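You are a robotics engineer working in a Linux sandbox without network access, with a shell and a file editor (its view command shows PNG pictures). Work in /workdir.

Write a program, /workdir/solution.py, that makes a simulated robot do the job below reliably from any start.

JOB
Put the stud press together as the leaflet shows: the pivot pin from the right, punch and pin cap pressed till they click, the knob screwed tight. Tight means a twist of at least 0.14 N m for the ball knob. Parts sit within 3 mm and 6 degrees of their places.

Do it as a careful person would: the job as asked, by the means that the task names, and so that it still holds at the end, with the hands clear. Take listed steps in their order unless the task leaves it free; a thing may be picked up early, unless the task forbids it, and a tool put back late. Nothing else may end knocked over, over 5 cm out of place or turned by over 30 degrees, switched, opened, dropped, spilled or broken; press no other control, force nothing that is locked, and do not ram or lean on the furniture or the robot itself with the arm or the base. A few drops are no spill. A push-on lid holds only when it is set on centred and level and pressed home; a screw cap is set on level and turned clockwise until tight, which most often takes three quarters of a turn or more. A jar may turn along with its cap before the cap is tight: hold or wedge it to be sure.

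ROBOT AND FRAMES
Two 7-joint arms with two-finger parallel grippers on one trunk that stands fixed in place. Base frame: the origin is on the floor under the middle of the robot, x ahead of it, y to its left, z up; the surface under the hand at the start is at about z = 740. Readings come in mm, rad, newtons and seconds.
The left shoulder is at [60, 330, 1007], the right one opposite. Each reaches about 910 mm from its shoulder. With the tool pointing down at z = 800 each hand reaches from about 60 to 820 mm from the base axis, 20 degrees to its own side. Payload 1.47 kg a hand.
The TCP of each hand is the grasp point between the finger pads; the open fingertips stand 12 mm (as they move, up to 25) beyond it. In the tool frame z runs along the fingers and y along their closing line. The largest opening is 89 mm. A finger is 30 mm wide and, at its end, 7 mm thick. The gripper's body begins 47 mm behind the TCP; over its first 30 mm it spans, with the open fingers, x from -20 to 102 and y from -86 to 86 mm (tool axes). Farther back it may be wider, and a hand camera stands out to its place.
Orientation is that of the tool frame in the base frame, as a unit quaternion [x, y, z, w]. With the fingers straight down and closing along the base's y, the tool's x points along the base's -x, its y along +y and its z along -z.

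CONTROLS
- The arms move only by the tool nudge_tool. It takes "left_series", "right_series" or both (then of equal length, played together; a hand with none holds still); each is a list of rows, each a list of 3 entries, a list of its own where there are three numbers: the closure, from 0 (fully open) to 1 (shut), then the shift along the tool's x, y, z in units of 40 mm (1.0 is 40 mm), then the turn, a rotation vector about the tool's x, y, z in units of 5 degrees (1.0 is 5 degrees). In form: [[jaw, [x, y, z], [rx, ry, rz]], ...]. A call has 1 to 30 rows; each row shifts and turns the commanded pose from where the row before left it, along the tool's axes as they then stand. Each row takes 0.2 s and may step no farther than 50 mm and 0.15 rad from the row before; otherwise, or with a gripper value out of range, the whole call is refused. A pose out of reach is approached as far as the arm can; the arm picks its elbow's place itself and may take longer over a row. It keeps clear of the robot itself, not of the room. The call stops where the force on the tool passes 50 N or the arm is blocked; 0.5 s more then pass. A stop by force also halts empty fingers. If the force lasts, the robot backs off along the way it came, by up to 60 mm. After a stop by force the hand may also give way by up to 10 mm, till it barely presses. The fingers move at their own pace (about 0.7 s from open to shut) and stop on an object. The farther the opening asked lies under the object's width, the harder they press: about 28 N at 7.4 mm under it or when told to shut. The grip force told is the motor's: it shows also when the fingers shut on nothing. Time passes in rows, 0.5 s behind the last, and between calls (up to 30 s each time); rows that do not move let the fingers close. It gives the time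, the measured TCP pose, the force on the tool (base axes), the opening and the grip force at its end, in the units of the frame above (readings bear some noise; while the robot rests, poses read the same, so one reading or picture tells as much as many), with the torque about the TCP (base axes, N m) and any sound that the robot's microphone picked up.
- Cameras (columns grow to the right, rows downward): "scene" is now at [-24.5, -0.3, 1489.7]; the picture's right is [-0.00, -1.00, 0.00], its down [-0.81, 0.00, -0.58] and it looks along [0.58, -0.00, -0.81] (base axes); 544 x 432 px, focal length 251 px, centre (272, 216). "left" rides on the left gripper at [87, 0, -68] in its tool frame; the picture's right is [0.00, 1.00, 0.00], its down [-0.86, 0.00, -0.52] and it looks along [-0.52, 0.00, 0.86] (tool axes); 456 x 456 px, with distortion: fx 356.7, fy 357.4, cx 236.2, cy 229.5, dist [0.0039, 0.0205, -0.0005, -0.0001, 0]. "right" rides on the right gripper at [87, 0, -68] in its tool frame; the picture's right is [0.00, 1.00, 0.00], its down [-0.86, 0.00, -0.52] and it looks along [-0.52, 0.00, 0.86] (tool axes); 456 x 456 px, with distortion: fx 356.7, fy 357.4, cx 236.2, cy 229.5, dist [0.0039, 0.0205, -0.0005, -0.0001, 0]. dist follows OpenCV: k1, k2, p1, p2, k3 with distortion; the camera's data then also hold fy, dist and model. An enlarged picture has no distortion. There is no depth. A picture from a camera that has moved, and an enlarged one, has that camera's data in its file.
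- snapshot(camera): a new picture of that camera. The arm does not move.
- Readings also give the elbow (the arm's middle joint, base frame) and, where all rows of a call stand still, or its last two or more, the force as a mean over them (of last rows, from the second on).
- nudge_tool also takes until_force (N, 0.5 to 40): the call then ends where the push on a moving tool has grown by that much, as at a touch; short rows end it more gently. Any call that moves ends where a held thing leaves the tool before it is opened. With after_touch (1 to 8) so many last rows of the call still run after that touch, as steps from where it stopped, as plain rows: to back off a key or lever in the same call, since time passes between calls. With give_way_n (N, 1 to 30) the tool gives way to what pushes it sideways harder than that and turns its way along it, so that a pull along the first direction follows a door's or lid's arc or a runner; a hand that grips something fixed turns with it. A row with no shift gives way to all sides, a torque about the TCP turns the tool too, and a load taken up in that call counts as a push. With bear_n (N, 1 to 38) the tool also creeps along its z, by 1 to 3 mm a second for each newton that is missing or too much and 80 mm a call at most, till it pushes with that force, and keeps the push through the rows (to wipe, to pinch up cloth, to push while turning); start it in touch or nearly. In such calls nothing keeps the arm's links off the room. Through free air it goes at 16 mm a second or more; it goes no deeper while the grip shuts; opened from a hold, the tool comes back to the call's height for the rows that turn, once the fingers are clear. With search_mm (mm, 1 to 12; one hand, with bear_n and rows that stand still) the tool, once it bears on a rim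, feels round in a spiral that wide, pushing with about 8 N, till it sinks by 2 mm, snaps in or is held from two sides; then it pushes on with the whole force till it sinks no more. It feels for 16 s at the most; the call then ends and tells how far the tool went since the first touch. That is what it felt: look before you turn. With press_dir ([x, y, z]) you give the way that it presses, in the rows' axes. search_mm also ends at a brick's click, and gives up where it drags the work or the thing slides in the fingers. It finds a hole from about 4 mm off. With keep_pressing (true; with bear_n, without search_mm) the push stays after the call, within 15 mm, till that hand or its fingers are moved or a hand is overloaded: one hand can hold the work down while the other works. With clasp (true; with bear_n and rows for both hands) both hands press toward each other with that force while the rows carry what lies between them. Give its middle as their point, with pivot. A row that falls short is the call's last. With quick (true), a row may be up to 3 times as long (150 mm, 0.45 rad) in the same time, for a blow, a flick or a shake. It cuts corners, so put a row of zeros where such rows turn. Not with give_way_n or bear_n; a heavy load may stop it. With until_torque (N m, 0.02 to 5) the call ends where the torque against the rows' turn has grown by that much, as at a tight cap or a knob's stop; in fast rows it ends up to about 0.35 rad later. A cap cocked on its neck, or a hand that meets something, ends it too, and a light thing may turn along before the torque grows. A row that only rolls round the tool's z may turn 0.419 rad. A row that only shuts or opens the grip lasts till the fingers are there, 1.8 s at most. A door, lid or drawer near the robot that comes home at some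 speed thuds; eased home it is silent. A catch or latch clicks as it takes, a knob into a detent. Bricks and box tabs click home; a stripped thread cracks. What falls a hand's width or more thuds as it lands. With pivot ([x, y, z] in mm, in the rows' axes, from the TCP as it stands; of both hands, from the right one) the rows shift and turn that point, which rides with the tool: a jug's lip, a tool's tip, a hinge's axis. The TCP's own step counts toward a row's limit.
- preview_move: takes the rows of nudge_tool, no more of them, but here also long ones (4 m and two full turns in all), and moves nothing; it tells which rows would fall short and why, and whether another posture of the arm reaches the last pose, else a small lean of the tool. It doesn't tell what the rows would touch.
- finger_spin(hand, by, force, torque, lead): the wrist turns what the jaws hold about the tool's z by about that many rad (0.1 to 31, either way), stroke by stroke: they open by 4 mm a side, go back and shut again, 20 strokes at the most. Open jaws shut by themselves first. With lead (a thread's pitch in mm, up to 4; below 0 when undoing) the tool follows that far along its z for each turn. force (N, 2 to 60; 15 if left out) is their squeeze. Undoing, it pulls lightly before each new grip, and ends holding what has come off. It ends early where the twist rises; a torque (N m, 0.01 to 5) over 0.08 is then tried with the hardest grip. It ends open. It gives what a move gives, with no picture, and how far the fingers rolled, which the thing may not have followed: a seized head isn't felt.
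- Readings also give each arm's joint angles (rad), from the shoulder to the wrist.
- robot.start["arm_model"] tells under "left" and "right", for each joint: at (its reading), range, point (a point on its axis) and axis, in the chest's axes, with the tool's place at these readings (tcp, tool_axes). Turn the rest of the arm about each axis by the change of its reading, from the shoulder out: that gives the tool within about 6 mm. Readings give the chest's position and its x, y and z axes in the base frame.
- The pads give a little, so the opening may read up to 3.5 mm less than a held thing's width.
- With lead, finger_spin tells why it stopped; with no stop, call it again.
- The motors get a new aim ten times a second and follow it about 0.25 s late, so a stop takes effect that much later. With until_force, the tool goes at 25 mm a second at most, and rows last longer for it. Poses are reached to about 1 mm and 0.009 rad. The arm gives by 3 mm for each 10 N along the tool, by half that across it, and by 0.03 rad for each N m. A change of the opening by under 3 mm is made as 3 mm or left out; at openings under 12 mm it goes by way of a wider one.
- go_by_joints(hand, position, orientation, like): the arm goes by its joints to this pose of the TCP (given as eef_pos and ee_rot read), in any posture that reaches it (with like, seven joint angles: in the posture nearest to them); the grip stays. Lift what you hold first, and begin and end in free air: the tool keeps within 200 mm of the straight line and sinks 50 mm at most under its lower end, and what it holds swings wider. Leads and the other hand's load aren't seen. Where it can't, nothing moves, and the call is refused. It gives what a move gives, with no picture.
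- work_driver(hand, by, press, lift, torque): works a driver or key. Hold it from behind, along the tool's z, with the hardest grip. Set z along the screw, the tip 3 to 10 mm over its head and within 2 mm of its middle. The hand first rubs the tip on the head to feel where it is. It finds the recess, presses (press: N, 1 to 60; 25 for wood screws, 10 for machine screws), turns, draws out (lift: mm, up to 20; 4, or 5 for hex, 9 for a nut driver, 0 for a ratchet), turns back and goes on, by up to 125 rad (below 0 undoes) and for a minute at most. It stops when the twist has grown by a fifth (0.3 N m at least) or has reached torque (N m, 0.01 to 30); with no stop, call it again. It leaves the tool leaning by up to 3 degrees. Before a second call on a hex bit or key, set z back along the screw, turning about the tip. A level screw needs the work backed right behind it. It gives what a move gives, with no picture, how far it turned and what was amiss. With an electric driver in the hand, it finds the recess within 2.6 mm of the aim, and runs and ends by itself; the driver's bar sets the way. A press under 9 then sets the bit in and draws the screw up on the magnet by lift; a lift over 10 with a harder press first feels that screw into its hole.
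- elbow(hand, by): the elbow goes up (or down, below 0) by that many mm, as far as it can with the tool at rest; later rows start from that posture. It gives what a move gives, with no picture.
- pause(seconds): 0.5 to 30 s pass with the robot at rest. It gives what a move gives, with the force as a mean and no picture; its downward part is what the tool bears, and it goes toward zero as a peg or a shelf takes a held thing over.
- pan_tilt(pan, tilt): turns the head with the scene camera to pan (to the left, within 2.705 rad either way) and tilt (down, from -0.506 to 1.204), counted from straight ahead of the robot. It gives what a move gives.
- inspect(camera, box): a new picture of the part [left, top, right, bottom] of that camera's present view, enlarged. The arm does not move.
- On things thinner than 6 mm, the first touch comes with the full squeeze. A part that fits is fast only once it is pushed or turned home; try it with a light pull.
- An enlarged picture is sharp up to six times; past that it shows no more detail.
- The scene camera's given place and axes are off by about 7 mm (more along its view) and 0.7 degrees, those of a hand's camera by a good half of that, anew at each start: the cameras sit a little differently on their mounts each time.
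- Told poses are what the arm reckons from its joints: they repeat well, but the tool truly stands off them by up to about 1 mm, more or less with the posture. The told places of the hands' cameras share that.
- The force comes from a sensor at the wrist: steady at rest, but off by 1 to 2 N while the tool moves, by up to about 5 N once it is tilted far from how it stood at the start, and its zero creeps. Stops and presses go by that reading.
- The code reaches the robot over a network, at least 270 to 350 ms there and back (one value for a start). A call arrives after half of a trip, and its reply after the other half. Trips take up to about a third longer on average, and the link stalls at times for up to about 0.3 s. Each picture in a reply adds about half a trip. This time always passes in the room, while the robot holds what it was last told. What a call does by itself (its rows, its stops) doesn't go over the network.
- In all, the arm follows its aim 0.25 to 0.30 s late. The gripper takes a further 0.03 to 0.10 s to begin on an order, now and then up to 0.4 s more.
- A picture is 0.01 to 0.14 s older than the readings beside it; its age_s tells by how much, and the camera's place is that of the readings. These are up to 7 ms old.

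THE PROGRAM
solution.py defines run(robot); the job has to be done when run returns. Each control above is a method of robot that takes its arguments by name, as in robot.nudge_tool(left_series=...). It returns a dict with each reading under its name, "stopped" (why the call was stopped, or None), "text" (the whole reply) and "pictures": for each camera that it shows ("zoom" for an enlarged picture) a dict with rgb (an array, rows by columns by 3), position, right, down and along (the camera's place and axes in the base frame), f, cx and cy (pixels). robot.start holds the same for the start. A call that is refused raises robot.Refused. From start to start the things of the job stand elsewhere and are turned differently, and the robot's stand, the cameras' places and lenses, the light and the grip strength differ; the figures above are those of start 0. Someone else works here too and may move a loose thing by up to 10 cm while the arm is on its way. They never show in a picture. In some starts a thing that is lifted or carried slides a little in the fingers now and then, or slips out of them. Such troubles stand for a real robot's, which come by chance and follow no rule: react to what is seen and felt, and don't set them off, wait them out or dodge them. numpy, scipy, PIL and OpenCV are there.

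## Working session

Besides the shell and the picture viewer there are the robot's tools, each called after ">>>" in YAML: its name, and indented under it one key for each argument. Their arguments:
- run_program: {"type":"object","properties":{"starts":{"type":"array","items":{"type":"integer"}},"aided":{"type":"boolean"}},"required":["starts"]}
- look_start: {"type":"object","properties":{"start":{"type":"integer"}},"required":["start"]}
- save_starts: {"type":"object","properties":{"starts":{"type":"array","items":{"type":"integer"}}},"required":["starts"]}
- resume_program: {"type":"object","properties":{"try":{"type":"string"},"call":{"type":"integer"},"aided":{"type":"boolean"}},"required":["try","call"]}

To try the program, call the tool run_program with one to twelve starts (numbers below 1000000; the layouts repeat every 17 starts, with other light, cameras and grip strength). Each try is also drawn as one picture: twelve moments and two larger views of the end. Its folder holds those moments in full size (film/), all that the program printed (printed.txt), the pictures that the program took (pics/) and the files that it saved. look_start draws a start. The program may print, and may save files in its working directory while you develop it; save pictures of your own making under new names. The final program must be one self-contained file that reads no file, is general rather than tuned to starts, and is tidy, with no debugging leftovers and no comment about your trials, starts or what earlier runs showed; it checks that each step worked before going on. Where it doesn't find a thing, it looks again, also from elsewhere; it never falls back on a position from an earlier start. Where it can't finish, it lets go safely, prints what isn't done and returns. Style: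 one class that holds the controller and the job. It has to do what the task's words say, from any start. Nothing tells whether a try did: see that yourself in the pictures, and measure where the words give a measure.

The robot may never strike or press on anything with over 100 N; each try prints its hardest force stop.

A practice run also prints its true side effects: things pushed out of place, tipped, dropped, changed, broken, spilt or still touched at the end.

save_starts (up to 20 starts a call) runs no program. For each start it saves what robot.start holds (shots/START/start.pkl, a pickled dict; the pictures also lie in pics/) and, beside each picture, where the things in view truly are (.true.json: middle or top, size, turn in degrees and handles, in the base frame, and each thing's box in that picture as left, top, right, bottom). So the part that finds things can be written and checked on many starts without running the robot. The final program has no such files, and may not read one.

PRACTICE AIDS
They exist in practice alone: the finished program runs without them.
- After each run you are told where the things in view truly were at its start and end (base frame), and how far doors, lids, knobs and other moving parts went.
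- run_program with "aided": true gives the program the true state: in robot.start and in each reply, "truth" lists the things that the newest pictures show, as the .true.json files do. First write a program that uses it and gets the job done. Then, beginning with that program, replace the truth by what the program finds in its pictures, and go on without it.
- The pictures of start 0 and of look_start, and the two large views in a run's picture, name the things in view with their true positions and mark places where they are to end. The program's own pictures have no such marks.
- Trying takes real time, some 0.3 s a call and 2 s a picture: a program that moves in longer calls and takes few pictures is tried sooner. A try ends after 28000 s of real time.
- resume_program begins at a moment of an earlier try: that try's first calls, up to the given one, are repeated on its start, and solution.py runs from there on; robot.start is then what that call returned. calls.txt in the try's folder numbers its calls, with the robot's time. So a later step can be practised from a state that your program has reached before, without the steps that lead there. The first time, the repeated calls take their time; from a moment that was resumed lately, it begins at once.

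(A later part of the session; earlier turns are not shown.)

```bash
cd /workdir && cat src/c_eye.py
```

```text
    # ------------------------------------------------------------ seeing

    def eye(self, view):
        """The pose of the camera that took a picture."""
        return inv(self.station[view.camera]) @ view.told @ self.mount[view.camera]

    def look(self, camera, point=None, radius=None, tiles=1):
        """An undistorted picture, enlarged round a point if one is given, put together from tiles."""
        plain = self.plain[camera]
        middle = half = plain.size / 2
        if point is not None:
            eye = self.eye(plain) if camera == 'scene' else self.tool(camera) @ CAMERA @ self.mount[camera]
            ahead = carry(inv(eye), np.array(point, float))
            half = np.clip(plain.f * radius / max(ahead[2], 1) * half / half.min(), half / 6, half)
            middle = np.clip(project(plain, ahead), half, plain.size - half)
        whole, side = None, 2 * half / (0.95 * tiles + 0.05)
        for corner in itertools.product(range(tiles), repeat=2):
            corner = middle - half + 0.95 * side * corner
            corners = np.round([corner, corner + side]).astype(int).ravel().tolist()
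            tile = self.call('inspect', camera=camera, box=corners)['pictures']['zoom']
            if whole is None:
                size = (np.array(tile['rgb'].shape[:2]) * (0.95 * tiles + 0.05)).astype(int) - 8 * (tiles - 1)
                whole = dict(tile, rgb=np.full((*size, 3), np.nan, np.float32))
            scale = whole['f'] / tile['f']
            shift = [whole[key] - 0.5 - scale * (tile[key] - 0.5) for key in ('cx', 'cy')]
            laid = cv2.warpAffine(np.float32(tile['rgb']) + 1, np.c_[np.eye(2) * scale, shift], size[::-1],
                                  flags=cv2.INTER_NEAREST if tiles == 1 else cv2.INTER_LINEAR, borderValue=(np.nan,) * 3)
            ratio = whole['rgb'] / laid
            gain = np.nanmedian(ratio, (0, 1)) if np.isfinite(ratio).any() else 1
            whole['rgb'] = np.where(np.isnan(whole['rgb']), laid * gain, whole['rgb'])
        whole['rgb'] = np.nan_to_num(whole['rgb'], nan=np.nanmedian(whole['rgb']))
        return picture(camera, whole, sum((moved(self.body(hand), self.station[hand]) for hand in self.hands), []))

    def screens(self, view, name):
        """All that may hide a thing in a picture."""
        arms = [thing for thing in view.arms if distance(view.told[None, :3, 3], [thing])[0] > 12]
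        arms = moved(arms, inv(self.station[view.camera]))
        if name in SHAPES:
            return arms + self.fixtures([name]) + solids(self.leaflet[:1])
        return arms + [solid for part, at in self.parts.items() for solid in solids(SHAPES[part], at)]

    def template(self, name, direction, count):
        """About count points, with tangents, of a thing's outline as seen from a direction."""
        key = name, *direction, count
        if key not in self.templates:
            points, tangents = outline(LOOKS[name][0], MIDDLES[name] + unit(direction) * 700, 1.5)
            if name == 'ram' and direction[0] > 1:  # the polished shaft shows a streak along its axis
                streak = np.array([(9, 0, z) for z in range(4, 84, 3)])
                points, tangents = np.vstack([points, streak]), np.vstack([tangents, 0 * streak + UP])
            flat = points - np.outer(points @ unit(direction), unit(direction))
            apart = np.sort(np.unique(np.round(flat / 2.5), axis=0, return_index=True)[1])
            chosen = apart[np.linspace(0, len(apart) - 1, count).astype(int)]
            self.templates[key] = points[chosen].astype(np.float32), tangents[chosen].astype(np.float32)
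        return self.templates[key]

    def depth_map(self, view, name):
        """How far each pixel may look for a thing: up to other things, and not at all on their edges."""
        if name not in view.maps:
            rays = np.mgrid[2:view.size[1]:4, 2:view.size[0]:4][::-1].transpose(1, 2, 0)
            rays = np.dstack([(rays - view.centre) / view.f, np.ones(rays.shape[:2])])
            eye = self.eye(view)
            things = moved(self.screens(view, name), inv(eye))
            depth = 2000 * (1 - cover(2000 * rays.reshape(-1, 3), np.zeros(3), things).reshape(rays.shape[:2]))
            depth[[0, -1]] = depth[:, [0, -1]] = -100
            depth = cv2.resize(depth.astype(np.float32) + 4, view.size, interpolation=cv2.INTER_NEAREST)
            if name in SHAPES:
                known = sum((moved(SHAPES[part], at) for part, at in self.parts.items() if part != name),
                            moved(LOOKS['frame'][0], self.frame) + BOARD + RING)
                points = carry(inv(eye), outline(known, eye[:3, 3], 1.5)[0])
                points = points[sample(view, depth, project(view, points)) > points[:, 2] - 4]
                for pixel, away in zip(project(view, points), points[:, 2]):
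                    cv2.circle(depth, np.round(pixel).astype(int), int(1.5 + 1.5 * view.f / max(away, 60)), -100, -1)
            view.maps[name] = depth
        return view.maps[name]

    def match(self, name, poses, view, blur, count=60):
        """A picture's evidence for a thing at each pose: below 0 where it should show there and doesn't."""
        _, colour, marks, _ = LOOKS[name]
        depth, poses = self.depth_map(view, name), (inv(self.eye(view)) @ poses).astype(np.float32)
        marks = carry(poses, np.array(marks, np.float32))
        middles, pixels = marks.mean(1), project(view, marks)
        seen = sample(view, depth, pixels) > marks[..., 2]
        score = -0.15 * seen.mean(1)
        white = self.white.get(view.camera, np.full(3, np.median(view.rgb)))
        hue = ((sample(view, tint_map(view, colour, white), pixels) * seen).sum(1) + 0.01) / (seen.sum(1) + 0.02)
        shown = np.flatnonzero(inside(view, project(view, middles), -60) & (middles[:, 2] > 30) & (hue > 0.1))
        poses, middles, hue = poses[shown], middles[shown], np.minimum(0.2 + 1.3 * hue[shown, None], 1)
        toward = -unit(np.einsum('nij,ni->nj', poses[:, :3, :3], middles))
        if name in ROUND:
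            poses = poses @ pose(turn=np.degrees(np.arctan2(toward[:, 1:2], toward[:, :1])) * UP).astype(np.float32)
            toward = np.c_[norm(toward[:, :2], axis=1), 0 * shown, toward[:, 2]]
        groups = np.round(toward * 6).astype(int)
        codes = (groups + 6) @ [1, 13, 169]
        for code in np.unique(codes):
            chosen = np.flatnonzero(codes == code)
            points, tangents = self.template(name, groups[chosen[0]], count)
            points, tangents = carry(poses[chosen], points), tangents @ poses[chosen, :3, :3].transpose(0, 2, 1)
            x, y = (tangents[..., i] * points[..., 2] - points[..., i] * tangents[..., 2] for i in (0, 1))
            pixels = project(view, points)
            edges = sample(view, edge_map(view, blur * view.f / np.median(middles[chosen, 2])), pixels)
            agreed = (edges[..., 0] * (x * x - y * y) + edges[..., 1] * 2 * x * y) / (x * x + y * y + 1e-3)
            seen = sample(view, depth, pixels) > points[..., 2]
            score[shown[chosen]] = ((agreed * hue[chosen] - 0.15) * seen).mean(1)
        return score

    def narrow(self, name, poses, views, stages, axes=np.eye(3), doubt=None):
        """Jitters and selects poses in stages of (blur, kept, shift, turn); the best one and its evidence."""
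        for blur, kept, shift, turn in stages:
            poses = np.repeat(poses, max(1, 1500 // len(poses)), axis=0)
            jitter = self.rng.normal(size=(2, len(poses), 3)) * self.rng.uniform(0, 1.3, (len(poses), 1))
            middles = carry(poses, MIDDLES[name][None])[:, 0]
            poses = pose(middles + (jitter[0] * shift) @ axes.T, (jitter[1] * turn) @ axes.T) @ pose(-middles) @ poses
            scores = np.array([self.match(name, poses, view, blur) for view in views]).T
            best = np.argsort((doubt(poses) if doubt else 0) - scores.sum(1))[:kept]
            poses, scores = poses[best], scores[best]
        return poses[0], scores[0]

    def fit(self, name, views, model, leeway, start=0.0, reaches=(5, 3, 2, 2)):
        """Parameters, expected within leeway of 0, that lay the shapes' edges on those of the pictures.

        model(parameters, k) is the shapes' pose in the frame of camera k.  Also tells the share of
        the visible edges that was found in each picture.
        """
        shapes, leeway = LOOKS[name][0], np.array(leeway, float)
        found = 0 * leeway + start
        screens = [moved(self.screens(view, name), inv(self.eye(view))) for view in views]
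        for reach in reaches:
            slopes, offsets, weights, owners = [], [], [], []
            for k, view in enumerate(views):
                at = model(found, k)
                step = 5 * norm(carry(at, shapes[0][1][:3, 3])) / view.f
                points, tangents = outline(shapes, inv(at)[:3, 3], step)
                ahead = carry(at, points)
                seen = inside(view, project(view, ahead), 4) & (ahead[:, 2] > 30) & (cover(ahead, np.zeros(3), screens[k], 1.5) == 0)
                if not seen.any():
                    continue
                points, pixels = points[seen], project(view, ahead[seen])
                normals = unit(project(view, carry(at, points + 0.1 * tangents[seen])) - pixels)[:, ::-1] * [1, -1]
                offset, clear = nearest_edges(view, pixels, normals, reach)
                slope = np.array([((project(view, carry(model(found + 0.01 * nudge, k), points)) - pixels)
                                   * normals).sum(1) / 0.01 for nudge in np.eye(len(found))]).T
                for values, new in zip((slopes, offsets, weights, owners),
                                       (slope, offset + slope @ found, clear, np.full(len(clear), k))):
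                    values.append(new)
            if not slopes:
                return found, np.zeros(len(views))
            slopes, offsets, weights, owners = map(np.concatenate, (slopes, offsets, weights, owners))
            for scale in (reach / 2, reach / 3, reach / 3):
                weighted = slopes.T * weights / (1 + ((offsets - slopes @ found) / scale) ** 2) * 0.3
                found = np.linalg.solve(weighted @ slopes + np.diag(leeway ** -2), weighted @ offsets)
        good = (abs(offsets - slopes @ found) < 1.2) & (weights > 0.15)
        return found, np.bincount(owners, good, len(views)) / np.maximum(np.bincount(owners, None, len(views)), 20)

    def ground(self, points):
        """The height of what lies under some points."""
        height = np.full(len(points), TABLE)
        for _, at, half in solids(BOARD + CASTING[:2]):
            over = (abs(points[:, :2] - at[:2, 3]) < half[:2]).all(1)
            height[over] = np.maximum(height[over], at[2, 3] + half[2])
        return height

    def resting(self, name, spots, yaws, heights=None):
        """The poses in which a thing may rest with its middle over some spots."""
        shapes, _, marks, tilts = LOOKS[name]
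        out = []
        for tilt in tilts:
            for yaw in yaws[:1] if name in ROUND and tilt % 180 == 0 else yaws:
                at = pose(turn=(0, 0, yaw)) @ pose(turn=(tilt, 0, 0)) @ pose(-np.mean(marks, 0))
                points = skin(solids(shapes, at), 6)
                foot = points[points[:, 2] < points[:, 2].min() + 1].mean(0)
                floor = self.ground(spots + foot[:2]) - points[:, 2].min() if heights is None else heights
                out.append(np.float32(pose(np.c_[spots, floor + 0 * spots[:, 0]]) @ at))
        return np.concatenate(out)

    def search(self, name, views, poses, blur=4.0, rivals=12):
        """The best of many poses, bettered, and each picture's evidence for it."""
        scores = np.concatenate([sum(self.match(name, some, view, blur, 36) for view in views)
                                 for some in np.array_split(poses, len(poses) // 100000 + 1)])
        poses, found = poses[np.argsort(-scores)[:20000]], []
        length = np.ptp(skin(solids(LOOKS[name][0]), 30), axis=0).max()
        spin = 50 * blur / length
        stages = [(blur * size, kept, np.array([1, 1, 0.4]) * blur * size, np.array([1.2, 1.2, 2]) * spin * size)
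                  for size, kept in ((0.75, 60), (0.5, 25), (0.35, 10), (0.25, 1))]
        while len(poses) and len(found) < rivals:
            middles = carry(poses, MIDDLES[name][None])[:, 0]
            axes = poses[:, :3, 2:3] if name in ROUND else poses[:, :3, :3]
            alike = (norm(middles - middles[0], axis=1) < 15 + length / 4) & ((axes * axes[0]).sum(1).min(1) > 0.8)
            found.append(self.narrow(name, poses[alike][:60], views, stages))
            poses = poses[~alike]
        return max(found, key=lambda pair: pair[1].sum())

    def refine(self, name, at, views, shift, turn, axes=np.eye(3), rough=None):
        """A pose bettered by the pictures' edges, within so many mm and degrees along the given axes."""
        eyes, middle = [inv(self.eye(view)) for view in views], carry(at, MIDDLES[name])
        start = np.eye(4) if rough is None else pose(-middle) @ rough @ inv(at) @ pose(middle)
        start = np.r_[start[:3, 3] @ axes, Rotation.from_matrix(start[:3, :3]).as_rotvec(degrees=True) @ axes]

        def changed(by):
            return pose(middle + axes @ by[:3], axes @ by[3:6]) @ pose(-middle) @ at

        def model(by, k):  # each view has a depth of its own, so that a part's apparent size doesn't place it
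            return pose(unit(carry(eyes[k], middle)) * by[6 + k]) @ eyes[k] @ changed(by)

        depths = np.full(len(views), 5.0 if name in ROUND else 0.01)
        found, shares = self.fit(name, views, model, np.r_[shift, turn, depths], np.r_[start, 0 * depths])
        return changed(found), shares

    def anchored(self, view):
        """The view, with its camera's place put right by the edges of the press in it."""
        at, shares = self.refine('frame', self.frame, [view], [0.7] * 3, [0.12] * 3)
        if shares[0] > 0.5:
            station = self.station[view.camera]
            view.told = station @ self.frame @ inv(at) @ inv(station) @ view.told
        return view

    def follow_frame(self):
        """Notes how far the press has been pushed, and with it all that belongs on it."""
        rough, shift, turn = self.frame, np.array([3, 3, 0.001]), np.array([0.001, 0.001, 1.5])
        for wide in False, True:
            if wide:
                spots = np.mgrid[-150:150:6, -150:150:6].reshape(2, -1).T
                poses = self.resting('frame', spots, np.arange(-40, 41, 4), heights=MIDDLES['frame'][2])
                rough = self.search('frame', [self.look('scene', (10, 0, 100), 330)], poses, 5, 3)[0]
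                rough = pose((*rough[:2, 3], 0), UP * np.degrees(np.arctan2(rough[1, 0], rough[0, 0])))
            view = self.look('scene', carry(rough, np.array([10, 0, 100])), 170)
            rough, _ = self.narrow('frame', rough[None], [view], [(3, 20, shift, turn), (1, 1, shift / 3, turn / 3)])
            at, shares = max((self.refine('frame', pose((x, 0, 0)) @ rough, [view], shift, turn)
                              for x in (0, -4, 4, -8, 8)), key=lambda fit: fit[1][0])
            self.note('frame', [view], self.frame, rough, at, _, shares)
            if shares[0] > 0.75:
                change, self.frame = at @ inv(self.frame), at
                self.goals = {name: change @ goal for name, goal in self.goals.items()}
                self.parts.update({name: change @ self.parts[name] for name in self.done})
                return

    def measure(self, name, cameras, shift=(3, 3, 3), turn=(3, 3, 3), focus=None):
        """Betters a part's pose from close pictures and tells their evidence for it.

        The part may be off by about shift and turn: along the tool's axes if a hand holds it.
        """
        at, holder = self.place(name), self.holder(name)
        point, radius = focus or (MIDDLES[name], {'lever': 105, 'ram': 70}.get(name, 42))
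        views = [self.look(camera, carry(at, np.array(point)), radius) for camera in cameras]
        if distance(carry(at, np.array([point])), solids(FRAME, self.frame))[0] < 60:
            views = [self.anchored(view) for view in views]
        axes = self.tool(holder)[:3, :3] if holder else np.eye(3)
        stages = [(blur, kept, np.multiply(shift, size), np.multiply(turn, size))
                  for blur, kept, size in ((2.5, 100, 1), (1.2, 60, 0.6), (0.8, 30, 0.4), (0.6, 10, 0.25), (0.6, 1, 0.1))]

        def doubt(poses):
            off = (carry(poses, MIDDLES[name][None])[:, 0] - carry(at, MIDDLES[name])) @ axes / shift
            tipped = np.degrees(np.cross(at[:3, 2], poses[:, :3, 2])) @ axes / turn
            return 0.02 * (off ** 2 + tipped ** 2).sum(1)

        rough, evidence = self.narrow(name, at[None], views, stages, axes, doubt)
        if holder:  # it may also have slid or swung far between the pads
            x, z, swing = np.mgrid[-15:16:2.5, -15:16:2.5, -60:61:3].reshape(3, -1, 1)
            pads = self.tool(holder) @ pose((0, 0, 18))
            slid = pads @ pose(x * (1, 0, 0) + z * UP, swing * (0, 1, 0)) @ inv(pads) @ at
            slid = slid[np.argsort(-sum(self.match(name, slid, view, 2.5) for view in views))[:300]]
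            rival, support = self.narrow(name, slid, views, [
                (blur, kept, np.array([1, 0.4, 1]) * blur, np.array([0.3, 1, 0.3]) * blur)
                for blur, kept in ((2, 100), (1.2, 30), (0.8, 10), (0.6, 1))], axes)
            if support.sum() > max(1.4 * evidence.sum() + 0.05, 0.25):
                at, rough, evidence = realigned(at, rival) if name in ROUND else rival, rival, support
        rough = realigned(at, rough) if name in ROUND else rough
        fine, shares = self.refine(name, at, views, shift, turn, axes, rough)
        self.note(name, views, at, rough, fine, evidence, shares)
        if evidence.max() > 0.1:
            self.put(name, realigned(at, fine) if name in ROUND else fine)
        return evidence

    def watch(self, hand, points, across=None, keep_off=(), name=None):
        """Takes a hand to where its camera sees some points, if possible square to another line of sight."""
        points, things = np.array(points, float), self.room(hand) + list(keep_off)
        screens = self.room(hand, [name])
        tools, costs = [], []
        for azimuth, height, away in itertools.product(np.radians(range(0, 360, 30)), (0.15, 0.6, 1.5, 6), (190, 260)):
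            toward = -unit([np.cos(azimuth), np.sin(azimuth), height])
            eye = pointing(points.mean(0) - toward * away, toward, UP)
            cost = 8 * (cover(points, eye[:3, 3], screens) > 0).mean() + away / 150
            cost += 0 if across is None else 4 * (toward @ unit(across)) ** 2
            tools += [eye @ pose(turn=(0, 0, roll)) @ inv(CAMERA) for roll in range(0, 360, 90)]
            costs += [cost] * 4
        costs += np.maximum(35 - self.hand_gap(np.array(tools), self.width(hand), things, 15), 0) * 0.3
        plan = self.best(hand, np.array(tools)[:, None], things, [self.width(hand)], costs, 60)
        if plan.path is None:
            raise RuntimeError(f'the {hand} camera finds no place to look from')
        self.travel(hand, plan.path[0], plan.posture)

    def calibrate(self, view, doubt):
        """Measures the press in one more picture and adjusts that camera's mount and station to all of them."""
        camera = view.camera
        at, _ = self.narrow('press', np.eye(4)[None], [view], [
            (doubt * size, kept, doubt * size, doubt * size / 8) for size, kept in ((1, 60), (0.5, 20), (0.25, 5), (0.1, 1))])
        before = self.station[camera]
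        self.station[camera] = before @ at
        at, shares = self.refine('press', np.eye(4), [view], [5] * 3, [2] * 3)
        ahead, self.station[camera] = inv(self.eye(view)) @ at, before
        if shares[0] < 0.5:
            return False
        view.maps.clear()
        self.sightings[camera].append((view, ahead))
        views, aheads = zip(*self.sightings[camera])
        level = pose(before[:3, 3], UP * np.degrees(np.arctan2(before[1, 0], before[0, 0])))
        leeway = np.array([100] * 3 + [0.1, 0.1, 10] + [4, 4, 6] + [0.5] * 3 + [0.3] * 3 * len(views))
        corners = np.array([[0, -60, 30], [0, 60, 30], [-40, 0, 180], [80, 0, 200], [60, 0, 0]], float)

        def model(by, k):
            return (inv(pose(by[12:].reshape(-1, 3)[k]) @ views[k].told @ pose(by[6:9], by[9:12]))
                    @ level @ pose(by[:3], by[3:6]))

        def misfit(by):
            return np.concatenate([by / leeway] + [(carry(model(by, k), corners) - carry(seen, corners)).ravel() / 2
                                                   for k, seen in enumerate(aheads)])

        by = least_squares(misfit, 0 * leeway).x
        for _ in range(2):
            self.station[camera], self.mount[camera] = level @ pose(by[:3], by[3:6]), pose(by[6:9], by[9:12])
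            by, shares = self.fit('press', views, model, leeway, start=by, reaches=(4, 2))
        self.station[camera], self.mount[camera] = level @ pose(by[:3], by[3:6]), pose(by[6:9], by[9:12])
        wood = np.mgrid[-125:135:8, -235:235:8, 1:2].reshape(3, -1).T
        pixels = project(view, carry(inv(self.eye(view)), wood))
        shown = inside(view, pixels) & (cover(wood, self.eye(view)[:3, 3], self.screens(view, 'knob')) == 0)
        if shown.sum() > 300:
            self.white.setdefault(camera, np.median(sample(view, view.rgb, pixels[shown]), 0) / WOOD)
        return True

    def find_press(self):
        """Finds the press with the head's camera, turning the head if need be, and then the leaflet."""
        spots = np.mgrid[250:800:12, -400:400:12].reshape(2, -1).T
        poses = self.resting('press', spots, np.arange(-32, 33, 4), heights=119)
        for turn in (None, (0.0, 0.95), (0.4, 0.85), (-0.4, 0.85)):
            if turn:
                self.call('pan_tilt', pan=turn[0], tilt=turn[1])
            self.station['scene'] = self.station['left']
            wide = self.plain['scene'] = self.look('scene')
            at, evidence = self.search('press', [wide], poses, 10, 3)
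            self.station['scene'] = self.station['scene'] @ at
            if evidence[0] > 0.15 and self.calibrate(self.look('scene', (0, 0, 0), 330), 5):
                break
        else:
            raise RuntimeError("the press can't be found")
        self.station = dict.fromkeys(self.station, self.station['scene'])
        spots = np.mgrid[200:520:14, -400:480:14].reshape(2, -1).T
        at, evidence = self.search('leaflet', [wide], self.resting('leaflet', spots, np.arange(-40, 41, 4)), 10, 3)
        stand = pose((*at[:2, 3], TABLE), UP * np.degrees(np.arctan2(at[1, 0], at[0, 0])))
        self.leaflet = moved(LEAFLET, stand) if evidence[0] > 0.2 else [box((200, 500), (-200, 500), (TABLE, 270))]

    def outlooks(self, hand):
        """Tool poses from which a hand's camera sees its side of the board; the first two see all of it."""
        side = SIDE[hand]
        return [pointing((-30, side * 150, 340), (-0.25, 0, -1), (-1, 0, 0)),
                pointing((10, side * 150, 340), (0.25, 0, -1), (1, 0, 0)),
                pointing((-10, side * 70, 290), (0, -side * 0.2, -1), (0, side, 0)),
                pointing((0, side * 150, 225), (0.1, -side, -0.15), UP)]

    def set_up(self):
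        """Finds the press, measures it with each camera and takes the first survey pictures."""
        for hand in self.hands:
            self.open_to(hand, 89)
            self.park(hand)
        self.find_press()
        self.parts = dict(SOCKETS)
        self.views = [self.look('scene', (30, 0, 0), 330, 2)]
        for hand in self.hands:
            for k, outlook in enumerate(self.outlooks(hand)):
                self.travel(hand, outlook)
                view = self.look(hand, tiles=2) if k < 2 else self.look(hand, (10, 0, 130), 130)
                self.calibrate(view, 4 if self.sightings[hand] else 12)
                self.views += [view] * (k < 2)
            if len(self.sightings[hand]) < 3:
                raise RuntimeError(f"the {hand} camera can't make out the press")
            self.park(hand)
        self.ready = True

    def take_survey(self, shift=0):
        """Fresh pictures of the whole board from the head and from each free hand."""
        free = [hand for hand in self.hands if hand not in self.held]
        for hand in free:
            self.park(hand)
        self.views.append(self.look('scene', (30 + shift, 0, 0), 330, 2))
        for hand in free:
            for outlook in self.outlooks(hand)[:2]:
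                self.travel(hand, pose((shift, 0, abs(shift) / 2)) @ outlook)
                self.views.append(self.look(hand, tiles=2))
            self.park(hand)

    def locate(self, name):
        """Finds a loose part in the survey's pictures; while it is in doubt, looks closer or from elsewhere."""
        spots = np.mgrid[-270:330:6, -300:330:6].reshape(2, -1).T
        spots = spots[distance(np.c_[spots, self.ground(spots) + 12], self.fixtures() + solids(NEIGHBOURS)) > 6]
        homes = np.float32([SOCKETS.get(name, self.goals[name]), self.goals[name]])
        poses = np.r_[self.resting(name, spots, np.arange(0, 360, 10)), homes]
        free = [hand for hand in self.hands if hand not in self.held]
        shifts, examined = [-120, 120] + [0] * (not self.views), []
        while True:
            at, evidence = self.search(name, self.views, poses) if self.views else (np.eye(4), np.zeros(1))
            self.note(name, self.views, at, at, at, evidence, evidence)
            middle = carry(at, MIDDLES[name])
            for view in self.views:
                view.maps.clear()
            if evidence.sum() > 0.7 and (evidence > 0.1).sum() > 1 and np.sort(evidence)[-3:].sum() > 0.45:
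                break
            again = sum(norm(middle - spot) < 25 for spot in examined)
            if evidence.sum() > 0.2 and again < 2 and len(examined) < 6 and free:
                hand = free[0] if middle[1] > 0 else free[-1]
                points = carry(at, np.array(LOOKS[name][2], float))
                self.watch(hand, points + UP * 3, middle - self.eye(self.views[-1])[:3, 3])
                self.views.append(self.look(hand, middle, 110))
                self.park(hand)
                examined.append(middle)
            elif shifts:
                self.take_survey(shifts.pop())
            else:
                raise RuntimeError(f"the {name} can't be found")
        if name != 'spring':
            at = self.refine(name, at, self.views, [2] * 3, [3] * 3)[0]
        self.parts[name] = self.settled(name, at)

    def settled(self, name, at):
        """The resting pose that lies close to a measured one, if there is one."""
        middle, (x, y, _) = carry(at, MIDDLES[name]), at[:3, 2]
        yaw = np.arctan2(x, -y) if name in ROUND else np.arctan2(at[1, 0], at[0, 0])
        for rest in self.resting(name, middle[None, :2], [np.degrees(yaw)]):
            if (angle(rest[:3, 2], at[:3, 2]) < {'knob': 25, 'lever': 3}.get(name, 12 if abs(rest[2, 2]) > 0.99 else 5)
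                    and norm(carry(rest, MIDDLES[name]) - middle) < 4.5 and abs(rest[2, 0] - at[2, 0]) < 0.03 + (name in ROUND)):
                return rest
        return at

    def survey(self):
        """Locates all parts whose place isn't known."""
        for name in ('lever', 'knob', 'cap', 'die', 'punch', 'ram', 'spring', 'pin'):
            if name not in self.parts and not self.holder(name):
                self.locate(name)
        self.views = []
```

```bash
cd /workdir && cat src/d_job.py
```

```text
    # ------------------------------------------------------------ taking parts

    def best(self, hand, paths, things, widths, extra=0.0, tries=24):
        """Of some paths the one with the most room and the best posture, as a plan."""
        paths = np.array(paths)
        gaps = np.min([self.hand_gap(paths.reshape(-1, 4, 4), width, things) for width in widths], axis=0)
        gaps = gaps.reshape(len(paths), -1)
        costs = np.maximum(10 - gaps, 0).mean(1) * 0.25 + np.where(gaps.min(1) > 0.4, extra, np.inf)
        order = [i for i in np.argsort(costs)[:tries] if np.isfinite(costs[i])]
        plans = [Plan(costs[i] + cost, paths[i], posture)
                 for i, (cost, posture) in zip(order, self.postures(hand, paths[order], things) if order else [])]
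        return min([Plan(np.inf, None, None)] + plans, key=lambda plan: plan.cost)

    def spins(self, name):
        return [pose(turn=(0, 0, turn)) for turn in range(0, 360, 15 if name in ROUND else 360)]

    def sag(self, name, tool, grip):
        """A cost for the weight of the heavy ram swinging it about the line between the pads."""
        return (name == 'ram') * abs(np.cross(carry(grip, MIDDLES[name]) - (0, 0, 15), tool[2, :3])[1]) / 15

    def plan_pick(self, hand, name, grip, width, at=None, things=None, alone=False):
        at = self.place(name) if at is None else at
        paths = [[at @ spin @ inv(grip) @ pose((0, 0, -back)) for back in (55, 25, 0)] for spin in self.spins(name)]
        return self.best(hand, paths, things or self.room(hand, [name], alone and not self.held),
                         (width + SPARE, width), [self.sag(name, path[-1], grip) for path in paths])

    def plan_fit(self, hand, name, grip, width, alone=False):
        """A way to the part's place on which the hand's camera can see it."""
        paths, blind, backs = [], [], (HOVER[name], min(HOVER[name], 0))
        for spin in self.spins(name)[::12 if name == 'knob' else 1]:  # jaws across the lever can centre it
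            hover, home = (self.goals[name] @ pose((0, 0, -back)) @ spin @ inv(grip) for back in backs)
            paths.append([hover @ pose((0, 0, -45)), hover, home])
            blind.append(cover(self.goals[name][None, :3, 3] - 5 * self.goals[name][:3, 2], (home @ CAMERA)[:3, 3], solids(FRAME, self.frame))[0])
        things = self.room(hand, [name] + ['ram'] * (name == 'punch'), alone)
        return self.best(hand, paths, things, (width + 8, width), 2.0 * np.sign(blind))

    def lose(self, name, trouble):
        self.parts.pop(name, None)
        raise RuntimeError(trouble)

    def pick(self, hand, name, grip, width):
        """Takes a part from where it lies, or from the other hand."""
        giver, plan = self.holder(name), self.plan_pick(hand, name, grip, width)
        if plan.path is None:
            raise RuntimeError(f'the {hand} hand finds no room at the {name}')
        self.open_to(hand, width + SPARE)
        self.travel(hand, plan.path[0], plan.posture)
        before = self.place(name)
        if giver:
            self.measure(name, self.hands, (3, 1, 3), (2, 5, 2))
        elif name not in self.done and self.measure(name, [hand], (3, 3, 0.6), (0.5, 0.5, 4)).max() < 0.1:
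            self.lose(name, f'the {name} is no longer where it was')
        target = self.place(name) @ inv(before) @ plan.path[-1]
        self.slide(hand, target @ pose((0, 0, -35)))
        if not self.slide(hand, target, until_force=7):
            self.lose(name, f'the {hand} hand met something on its way to the {name}')
        self.open_to(hand, 0)
        if not -4 < self.width(hand) - width < 3:
            self.lose(name, f'the {hand} hand missed the {name}')
        if giver:
            self.let_go(giver)
        self.held[hand] = name, grip
        self.parts.pop(name)

    def let_go(self, hand, back=50):
        name, grip = self.held.pop(hand)
        self.parts[name] = self.tool(hand) @ grip
        self.open_to(hand, self.width(hand) + SPARE)
        self.slide(hand, self.tool(hand) @ pose((0, 0, -back)), 12)

    def pass_over(self, giver, grips):
        """Holds a part out and takes it with the other hand in one of these grips; tells if there was a way."""
        taker, (name, grip) = self.other(giver), self.held[giver]
        offers = [[pose((-30, 0, height), (-SIDE[giver] * pitch, 0, 0)) @ pose(turn=(0, 180, 0)) @ pose(turn=(0, 0, roll))]
                  for pitch, height in [(90, 290), (50, 290), (10, 290)] + [(135, 370)] * (name == 'ram')
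                  for roll in range(0, 360, 45)]
        found = self.postures(giver, offers, self.room(giver, alone=True))
        droop = [3 * (name == 'ram') * ((offer @ grip)[:2, 2] ** 2).sum() + self.sag(name, offer, grip) for offer, in offers]
        choices = []
        for i in np.argsort([cost + sag for (cost, _), sag in zip(found, droop)]):
            cost, posture = found[i]
            if np.isfinite(cost) and sum(np.isfinite(choice[0]) for choice in choices) < 6:
                things = self.room(taker, alone=True) + self.body(giver, posture, ARM_MARGIN)
                choices += [(cost + droop[i] + 0.3 * k
                             + self.plan_pick(taker, name, *new, offers[i][0] @ grip, things).cost, i, k)
                            for k, new in enumerate(grips)]
        cost, i, k = min(choices + [(np.inf, 0, 0)])
        if np.isfinite(cost):
            self.park(taker)
            self.travel(giver, offers[i][0], found[i][1])
            self.pick(taker, name, *grips[k])
        return np.isfinite(cost)

    def lay_down(self, hand):
        """Sets what a hand holds down on a free spot of the board, or into its socket."""
        (name, grip), things = self.held[hand], self.room(hand)
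        rests = self.resting(name, np.mgrid[-100:120:25, -150:220:25].reshape(2, -1).T, np.arange(0, 360, 30))
        points = carry(rests, skin(solids(SHAPES[name]), 12))
        room = distance(points + UP * 14, solids(BOARD[:1]) + [t for t in self.fixtures() if t[2][1] < 200], 40).min(1)
        stable = (abs(rests[:, 2, 2]) > 0.99) | (rests[:, 2, 2] < 0)
        rests = rests[(room > 20) & stable & (abs(points[..., :2]).max(1) < (132, 240)).all(1)]
        tools = np.array([rest @ spin @ inv(grip) for rest in rests for spin in self.spins(name)]).reshape(-1, 4, 4)
        tools = list(self.rng.permutation(tools[tools[:, 2, 2] < -0.6])[:300])
        tools += [SOCKETS[name] @ spin @ inv(grip) for spin in self.spins(name) if name in SOCKETS]
        costs = np.array([norm(tool[:2, 3] + (60, 0)) / 100 + 3 * norm((tool @ grip)[:2, 2]) for tool in tools])
        paths = [[pose(UP * 55) @ tool, pose(UP * 5) @ tool] for tool in tools]
        plan = self.best(hand, paths, things, [self.width(hand) + SPARE], costs)
        if plan.path is None:
            raise RuntimeError(f'no room to lay the {name} down')
        self.travel(hand, plan.path[0], plan.posture)
        self.push_in(hand, pose(UP * -5) @ plan.path[1], -UP, 3, 6)
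        self.slide(hand, pose(UP * -90) @ self.tool(hand), 1.5, until_force=3)
        self.let_go(hand)

    def fitting_grips(self, name, hands):
        """The grips from which these hands can fit a part, as (cost, hand, grip)."""
        ways = [(self.plan_fit(hand, name, *grip, True).cost + 0.8 * k, hand, grip)
                for hand in hands for k, grip in enumerate(HEAD_GRIPS[name])]
        return [way for way in ways if np.isfinite(way[0])]

    def easiest(self, name, ways):
        """Of some (cost, hand, grip) the hand and grip that take a part best; None if there's no room for any."""
        costs = [np.inf if hand in self.held else cost + self.plan_pick(hand, name, *grip, alone=True).cost
                 for cost, hand, grip in ways]
        return ways[np.argmin(costs)][1:] if np.isfinite(min(costs + [np.inf])) else None

    def fetch(self, name, hands):
        """Gets a part into one of these hands so that it can be fitted; tells the hand."""
        fitting, stems = self.fitting_grips(name, hands), STEM_GRIPS.get(name, [])
        if not fitting:
            raise RuntimeError(f'no room to fit the {name}')
        finals = {hand: [grip for _, fitter, grip in fitting if fitter == hand] for hand in self.hands}
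        for turn in range(8):
            hand = self.holder(name)
            if not hand:
                fits = {hand: min([cost for cost, fitter, _ in fitting if fitter == hand] + [8]) for hand in self.hands}
                way = self.easiest(name, fitting) or not self.held and (
                    self.easiest(name, [(fits[self.other(hand)], hand, grip) for hand in self.hands for grip in stems])
                    or self.easiest(name, [(fits[hand], hand, grip) for hand in self.hands for grip in HEAD_GRIPS[name]]))
                if not way:
                    self.lose(name, f'no hand can take the {name}')
                hand, grip = way
                if not self.held:
                    self.park(self.other(hand))
                self.pick(hand, name, *grip)
                self.slide(hand, pose(UP * 55) @ self.tool(hand))
            grip = self.held[hand][1]
            if (any(angle(grip[:3, 2], final[:3, 2]) < 12 and norm(grip[:3, 3] - final[:3, 3]) < 12 for final, _ in finals[hand])
                    and np.isfinite(self.plan_fit(hand, name, grip, self.width(hand), True).cost)):
                return hand
            if name == 'knob' or not (self.pass_over(hand, finals[self.other(hand)])
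                                      or turn % 4 < 3 and self.pass_over(hand, stems + HEAD_GRIPS[name])):
                self.lay_down(hand)
        raise RuntimeError(f"the {name} can't be gripped the right way")

    # ------------------------------------------------------------ fitting parts

    def tool_for(self, name, back):
        """The tool's pose that holds a part so many mm before its place."""
        hand, goal = self.holder(name), self.goals[name] @ pose((0, 0, -back))
        return (realigned(self.place(name), goal) if name in ROUND else goal) @ inv(self.held[hand][1])

    def sits(self, name, short=0):
        """Whether a part is in its place, or in line and no more than so many mm short of it."""
        off = inv(self.goals[name]) @ self.place(name)
        off[2, 3] -= np.clip(off[2, 3], -short, 0)
        if name == 'knob':  # it goes along with the lever's side play
            off[1, 3] /= 3
        return norm(off[:3, 3]) < (3.5 if name == 'spring' else 2.7) and angle(off[:3, 2], UP) < 6

    def present(self, name, backs=(20, 0), focus=None):
        """Holds a part in line before its place, as the cameras see it from each distance back."""
        hand = self.holder(name)
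        helper = self.other(hand)
        if helper not in self.held:
            self.park(helper)
        plan = self.plan_fit(hand, name, self.held[hand][1], self.width(hand))
        if plan.path is None:
            raise RuntimeError(f'no room to fit the {name}')
        self.travel(hand, plan.path[0], plan.posture)
        self.slide(hand, plan.path[1] @ pose((0, 0, -backs[0])))
        if helper not in self.held:
            swept = [solid for tool in plan.path for solid in solids(sum(gripper(self.width(hand) + SPARE), []), tool)]
            points = carry(np.array([self.place(name), self.goals[name]]), np.array(WATCHED[name], float)).reshape(-1, 3)
            self.watch(helper, points, points[0] - (self.tool(hand) @ CAMERA)[:3, 3], swept, name)
        if name == 'knob':
            self.measure('lever', self.plain, (0.5, 1.5, 0.7), (0.5, 0.5, 1), ((130, 0, -10), 62))
            self.goals[name] = pose(carry(self.parts['lever'], np.array([LEVER_ARM, 0, -10])), DOWN)
        for back, size in zip(backs, (1, 0.4)):
            if size < 1:
                self.slide(hand, self.tool_for(name, HOVER[name]) @ pose((0, 0, -back)), 8)
            self.measure(name, self.plain, np.multiply((3, 1, 3), size), np.multiply((1.5, 4, 1.5), size), focus)
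            if angle(self.place(name)[:3, 2], self.goals[name][:3, 2]) > 13:
                raise RuntimeError(f'the {name} has turned in the fingers')
        self.slide(hand, self.tool_for(name, HOVER[name]) @ pose((0, 0, -backs[-1])), 8)

    def push_in(self, hand, home, axis, force, slack, pitch=0.45, mate=None):
        """Takes the tool along an axis to a pose; where it meets a rim, it tries again a little to each side.

        A mate is (hand, near, far, farther): that hand holds what the rims from near to far before home belong to,
        and does the searching there; from far to farther the two hands take turns.
        """
        across = np.linalg.svd([axis])[2][1:]
        rim, middle, aside, tries = np.inf, np.zeros(3), np.zeros(3), 0
        while tries < 25:
            self.slide(hand, pose(aside + axis * 2.5) @ home, 1.5, until_force=force)
            short = (home[:3, 3] - self.tool(hand)[:3, 3]) @ axis
            if short < slack:
                return True
            if short < rim - 1.5:
                rim, middle, tries, rest = short, aside, 0, mate and self.tool(mate[0])
            tries += 1
            shift = pitch * np.sqrt(tries) * np.array([np.cos(2.4 * tries), np.sin(2.4 * tries)]) @ across
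            shared = bool(mate) and mate[1] < rim < mate[3 - tries % 2]
            aside = middle + shift * (not shared)
            self.slide(hand, pose(aside - axis * (rim + 2)) @ home)
            if mate and mate[1] < rim < mate[3]:
                self.slide(mate[0], pose(shift * shared) @ rest)
        return False

    def seat(self, name, force=4, slack=1.5, **options):
        """Pushes a part that is in line into its place."""
        if not self.push_in(self.holder(name), self.tool_for(name, 0), self.goals[name][:3, 2], force, slack, **options):
            raise RuntimeError(f"the {name} doesn't go in")

    def check(self, name, short=0):
        """Makes sure that the cameras see a part in its place; if they don't, one looks from close by."""
        for again in False, True:
            self.parts[name] = self.goals[name]
            if again:
                self.clear()
                self.follow_frame()
                hand = 'left' if name == 'cap' or 'right' in self.held else 'right'
                self.watch(hand, carry(self.goals[name], np.array(WATCHED[name], float)), name=name)
            seen = self.measure(name, self.plain, (1.5,) * 3, (2,) * 3).max() > 0.1
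            if seen and self.sits(name, short):
                if name in ('spring', 'ram'):
                    self.parts[name] = self.goals[name]
                return
        if name in self.done:
            self.done.remove(name)
        if not seen:
            del self.parts[name]
        raise RuntimeError(f"the {name} isn't in its place")

    def resists(self, hand, way):
        """Whether what a hand holds stands a light pull."""
        start = self.tool(hand)
        free = self.slide(hand, pose(way * 6) @ start, 1, until_force=3)
        self.slide(hand, start, 2)
        return not free

    def together(self, *rows):
        """Moves both hands at once through rows of {hand: shift}."""
        self.aim.clear()
        self.call('nudge_tool', **{
            hand + '_series': [[self.jaw[hand], (row[hand] @ self.tool(hand)[:3, :3] / 40).tolist(), [0, 0, 0]] for row in rows]
            for hand in self.hands})

    def touch(self, hand, name):
        """Sets the shut fingertips on a part's head."""
        plan = self.plan_pick(hand, name, grasp(0, 0, fingertip(0) - SHAPES[name][0][2][0, 0]), 0)
        if plan.path is None:
            raise RuntimeError(f'the {hand} hand finds no room at the {name}')
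        self.open_to(hand, 0)
        self.travel(hand, plan.path[0], plan.posture)
        self.slide(hand, plan.path[-1] @ pose((0, 0, -8)))
        self.slide(hand, plan.path[-1] @ pose((0, 0, 3)), 1.5, until_force=2.5)

    # ------------------------------------------------------------ the leaflet's steps

    def drop_in(self, name):
        """Sets the die, the spring or the ram into its place from above."""
        hand = self.fetch(name, self.hands)
        self.present(name)
        self.seat(name, slack=12 if name == 'ram' else 1.5, pitch=0.6)  # the ram's weight takes it home
        self.let_go(hand)
        self.check(name)

    def fit_punch(self, name):
        """One hand holds the punch under the lifted ram, the other sets the ram down on it, and both push."""
        if self.holder(name):  # a push in vain leaves it too deep between the pads
            self.pass_over(self.holder(name), STEM_GRIPS[name])
        hand = self.fetch(name, self.hands)
        helper = self.other(hand)
        self.present(name, (30,))
        self.pick(helper, 'ram', *HEAD_GRIPS['ram'][0])
        outside, raised, clicks = self.tool(hand), pose(UP * 19) @ self.tool(helper), self.clicks
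        try:
            self.slide(helper, raised, 8)
            if not (self.slide(hand, self.tool_for(name, HOVER[name]), 6, until_force=6)
                    and self.push_in(helper, self.tool_for('ram', -HOVER[name]), -UP, 4, 3.5)):
                raise RuntimeError("the punch doesn't enter the ram")
            # Pushed slowly the punch would slide in the pads, so the push is a brisk one with a run-up.
            self.together({hand: UP * -2, helper: UP * 7})
            self.together({hand: UP * 24, helper: UP * -30}, {hand: UP * -22, helper: UP * 18})
            if self.clicks == clicks:
                raise RuntimeError("the punch doesn't click")
            self.let_go(hand, 30)
        except RuntimeError:
            self.slide(helper, raised, 8)
            self.slide(hand, outside)
            raise
        finally:
            if helper in self.held:
                self.slide(helper, self.tool_for('ram', -1), 4, until_force=4)
                self.let_go(helper)
            self.parts['ram'] = self.goals['ram']
        self.check(name)

    def fit_lever(self, name):
        """The left hand slides the lever lengthwise into the fork and holds it while the right one sets the pin."""
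        if not self.easiest('pin', self.fitting_grips('pin', ['right'])):
            if 'left' in self.held:
                self.lay_down('left')
            self.lay_down(self.fetch('pin', ['right']))
        hand, focus = self.fetch(name, ['left']), ((20, 0, 0), 60)
        self.present(name, focus=focus)
        for shift in (-33, 0, 30), (-33, 0, 3):
            self.slide(hand, pose(shift) @ self.tool_for(name, 0), 10)
        self.measure(name, self.plain, (1, 0.5, 1), (0.5, 1, 0.5), focus)
        if not self.push_in(hand, pose((-2.5, 0, 3)) @ self.tool_for(name, 0), self.frame[:3, 0], 2.5, 2.5, 0.4):
            raise RuntimeError("the lever doesn't go into the fork")
        for _ in range(3):
            self.measure(name, self.plain, (0.5, 0.3, 1), (0.5, 1, 0.3), focus)
            self.slide(hand, self.tool_for(name, 0), 1)
            self.fetch('pin', ['right'])
            self.present('pin', (4, 0))
            if (self.push_in('right', self.tool_for('pin', 0), self.frame[:3, 1], 2.5, 1.5, 0.35, (hand, 12, 26, 34))
                    and self.resists(hand, -self.frame[:3, 0])):
                break
            self.slide('right', self.tool_for('pin', HOVER['pin'] + 20), 5)
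        else:
            raise RuntimeError("the pin doesn't go in")
        self.let_go('right')
        self.let_go(hand)
        self.check('pin', 5)
        self.check(name)

    def fit_cap(self, name):
        """The left hand sets the cap on the pin's tip; then the fingertips of both hands squeeze the two."""
        placed = not self.holder(name) and self.sits(name, 4)
        if not placed:
            self.fetch(name, ['left'])
            self.present(name)
        self.touch('right', 'pin')
        if not placed:
            self.seat(name, 3, 3)
            self.let_go('left')
        self.touch('left', name)
        clicks, ways = self.clicks, {'left': -self.frame[:3, 1], 'right': self.frame[:3, 1]}
        rest = {hand: self.force(hand) for hand in ways}
        for push in range(6, 37, 5):
            self.together({hand: way * 0.45 * (push - (rest[hand] - self.force(hand)) @ way) for hand, way in ways.items()})
            if self.clicks > clicks:
                break
        self.together(*[{hand: way * -15 for hand, way in ways.items()}] * 4)
        if self.clicks == clicks:
            raise RuntimeError("the cap doesn't click")
        self.check(name)
        self.check('pin')

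    def fit_knob(self, name):
        """Spins the knob down its stud, tries its twist, and leaves the lever in the middle of its play."""
        if not self.holder(name) and norm((self.place(name) - self.goals[name])[:3, 3]) < 40:
            hand, grip = self.easiest(name, self.fitting_grips(name, self.hands)) or self.lose(name, 'no room at the knob')
            self.pick(hand, name, *grip)
        else:
            hand = self.fetch(name, self.hands)
            self.present(name)
            self.seat(name, 3, 10)
        self.park(self.other(hand))
        self.held.pop(hand)
        self.parts[name] = self.goals[name]
        self.goals[name] = pose(-self.frame[:3, 1] * carry(inv(self.frame), self.goals[name][:3, 3])[1]) @ self.goals[name]
        ball = realigned(self.tool(hand), self.goals[name] @ inv(grasp(0, 0, 14, -22)))
        for _ in range(10):
            stop = self.call('finger_spin', hand=hand, by=8, force=20, torque=TWIST, lead=1.25)['stopped']
            self.aim[hand], self.jaw[hand] = None, 1 - self.width(hand) / 89
            self.slide(hand, ball, 2)
            if stop and self.twist(hand) > TWIST - 0.03:
                break
        else:
            raise RuntimeError("the knob doesn't get tight")
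        self.slide(hand, self.tool(hand) @ pose((0, 0, -50)))
        self.check(name)

    def twist(self, hand):
        """The torque that the knob stands when the fingers try to turn it on."""
        self.open_to(hand, 0)
        rest = np.array(self.stay(hand, 3)[hand + '_ft_torque'])
        for _ in range(24):
            self.nudge(hand, [[1, [0, 0, 0], [0, 0, 0.1]]] + [[1, [0, 0, 0], [0, 0, 0]]] * 2)
            torque = (self.read[hand + '_ft_torque'] - rest)[2]
            print('twist', torque, self.width(hand))
            if torque > TWIST:
                break
        self.open_to(hand, 48)
        return torque

    # ------------------------------------------------------------ the job

    def recover(self):
        """Backs both hands away from where a step went wrong."""
        for hand in self.latest, self.other(self.latest):
            name = self.held.get(hand, [None])[0]
            if name is None:
                if self.jaw[hand] == 1:
                    self.open_to(hand, self.width(hand) + SPARE)
                self.slide(hand, self.tool(hand) @ pose((0, 0, -45)), until_force=12)
                continue
            way, off = self.goals[name][:3, 2], self.place(name)[:3, 3] - self.goals[name][:3, 3]
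            if norm(off) < HOVER[name] + 10 and not self.slide(
                    hand, pose(way * -(HOVER[name] + 10 + off @ way)) @ self.tool(hand), 4, until_force=8):
                self.let_go(hand)

    def assemble(self):
        """Takes the leaflet's steps in their order, each again where it fails."""
        steps = {'die': self.drop_in, 'spring': self.drop_in, 'ram': self.drop_in, 'punch': self.fit_punch,
                 'lever': self.fit_lever, 'cap': self.fit_cap, 'knob': self.fit_knob}
        failures, doubted = collections.Counter(), None
        while len(self.done) < len(SHAPES):
            name = next(name for name in steps if name not in self.done) if self.ready else 'press'
            try:
                if name == 'press':
                    self.set_up()
                    continue
                self.clear()
                for hand in [hand for hand in self.held if self.held[hand][0] != name]:
                    self.lay_down(hand)
                    self.park(hand)
                self.follow_frame()
                if doubted:
                    part, doubted = doubted, None
                    self.check(part, 5)
                    continue
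                self.survey()
                if name in ('cap', 'knob') or self.holder(name) or not self.sits(name):
                    steps[name](name)
                self.done += [part for part in ([name, 'pin'] if name == 'lever' else [name]) if part not in self.done]
                self.checkpoint(name)
            except (RuntimeError, self.robot.Refused) as trouble:
                print(f'At the {name}: {trouble}.')
                failures[name] += 1
                doubted = 'spring' if name == 'ram' and 'spring' in self.done else None
                self.safely(self.recover)
                if failures[name] > 5:
                    return

    def safely(self, action, *arguments):
        try:
            action(*arguments)
        except (RuntimeError, self.robot.Refused) as trouble:
            print(f'While clearing up: {trouble}.')

    def run(self):
        self.assemble()
        for hand in list(self.held):
            self.safely(self.lay_down, hand)
        self.safely(self.clear)
        missing = [name for name in SHAPES if name not in self.done]
        print(f"Not fitted: {', '.join(missing)}." if missing else 'The stud press is put together.')
```

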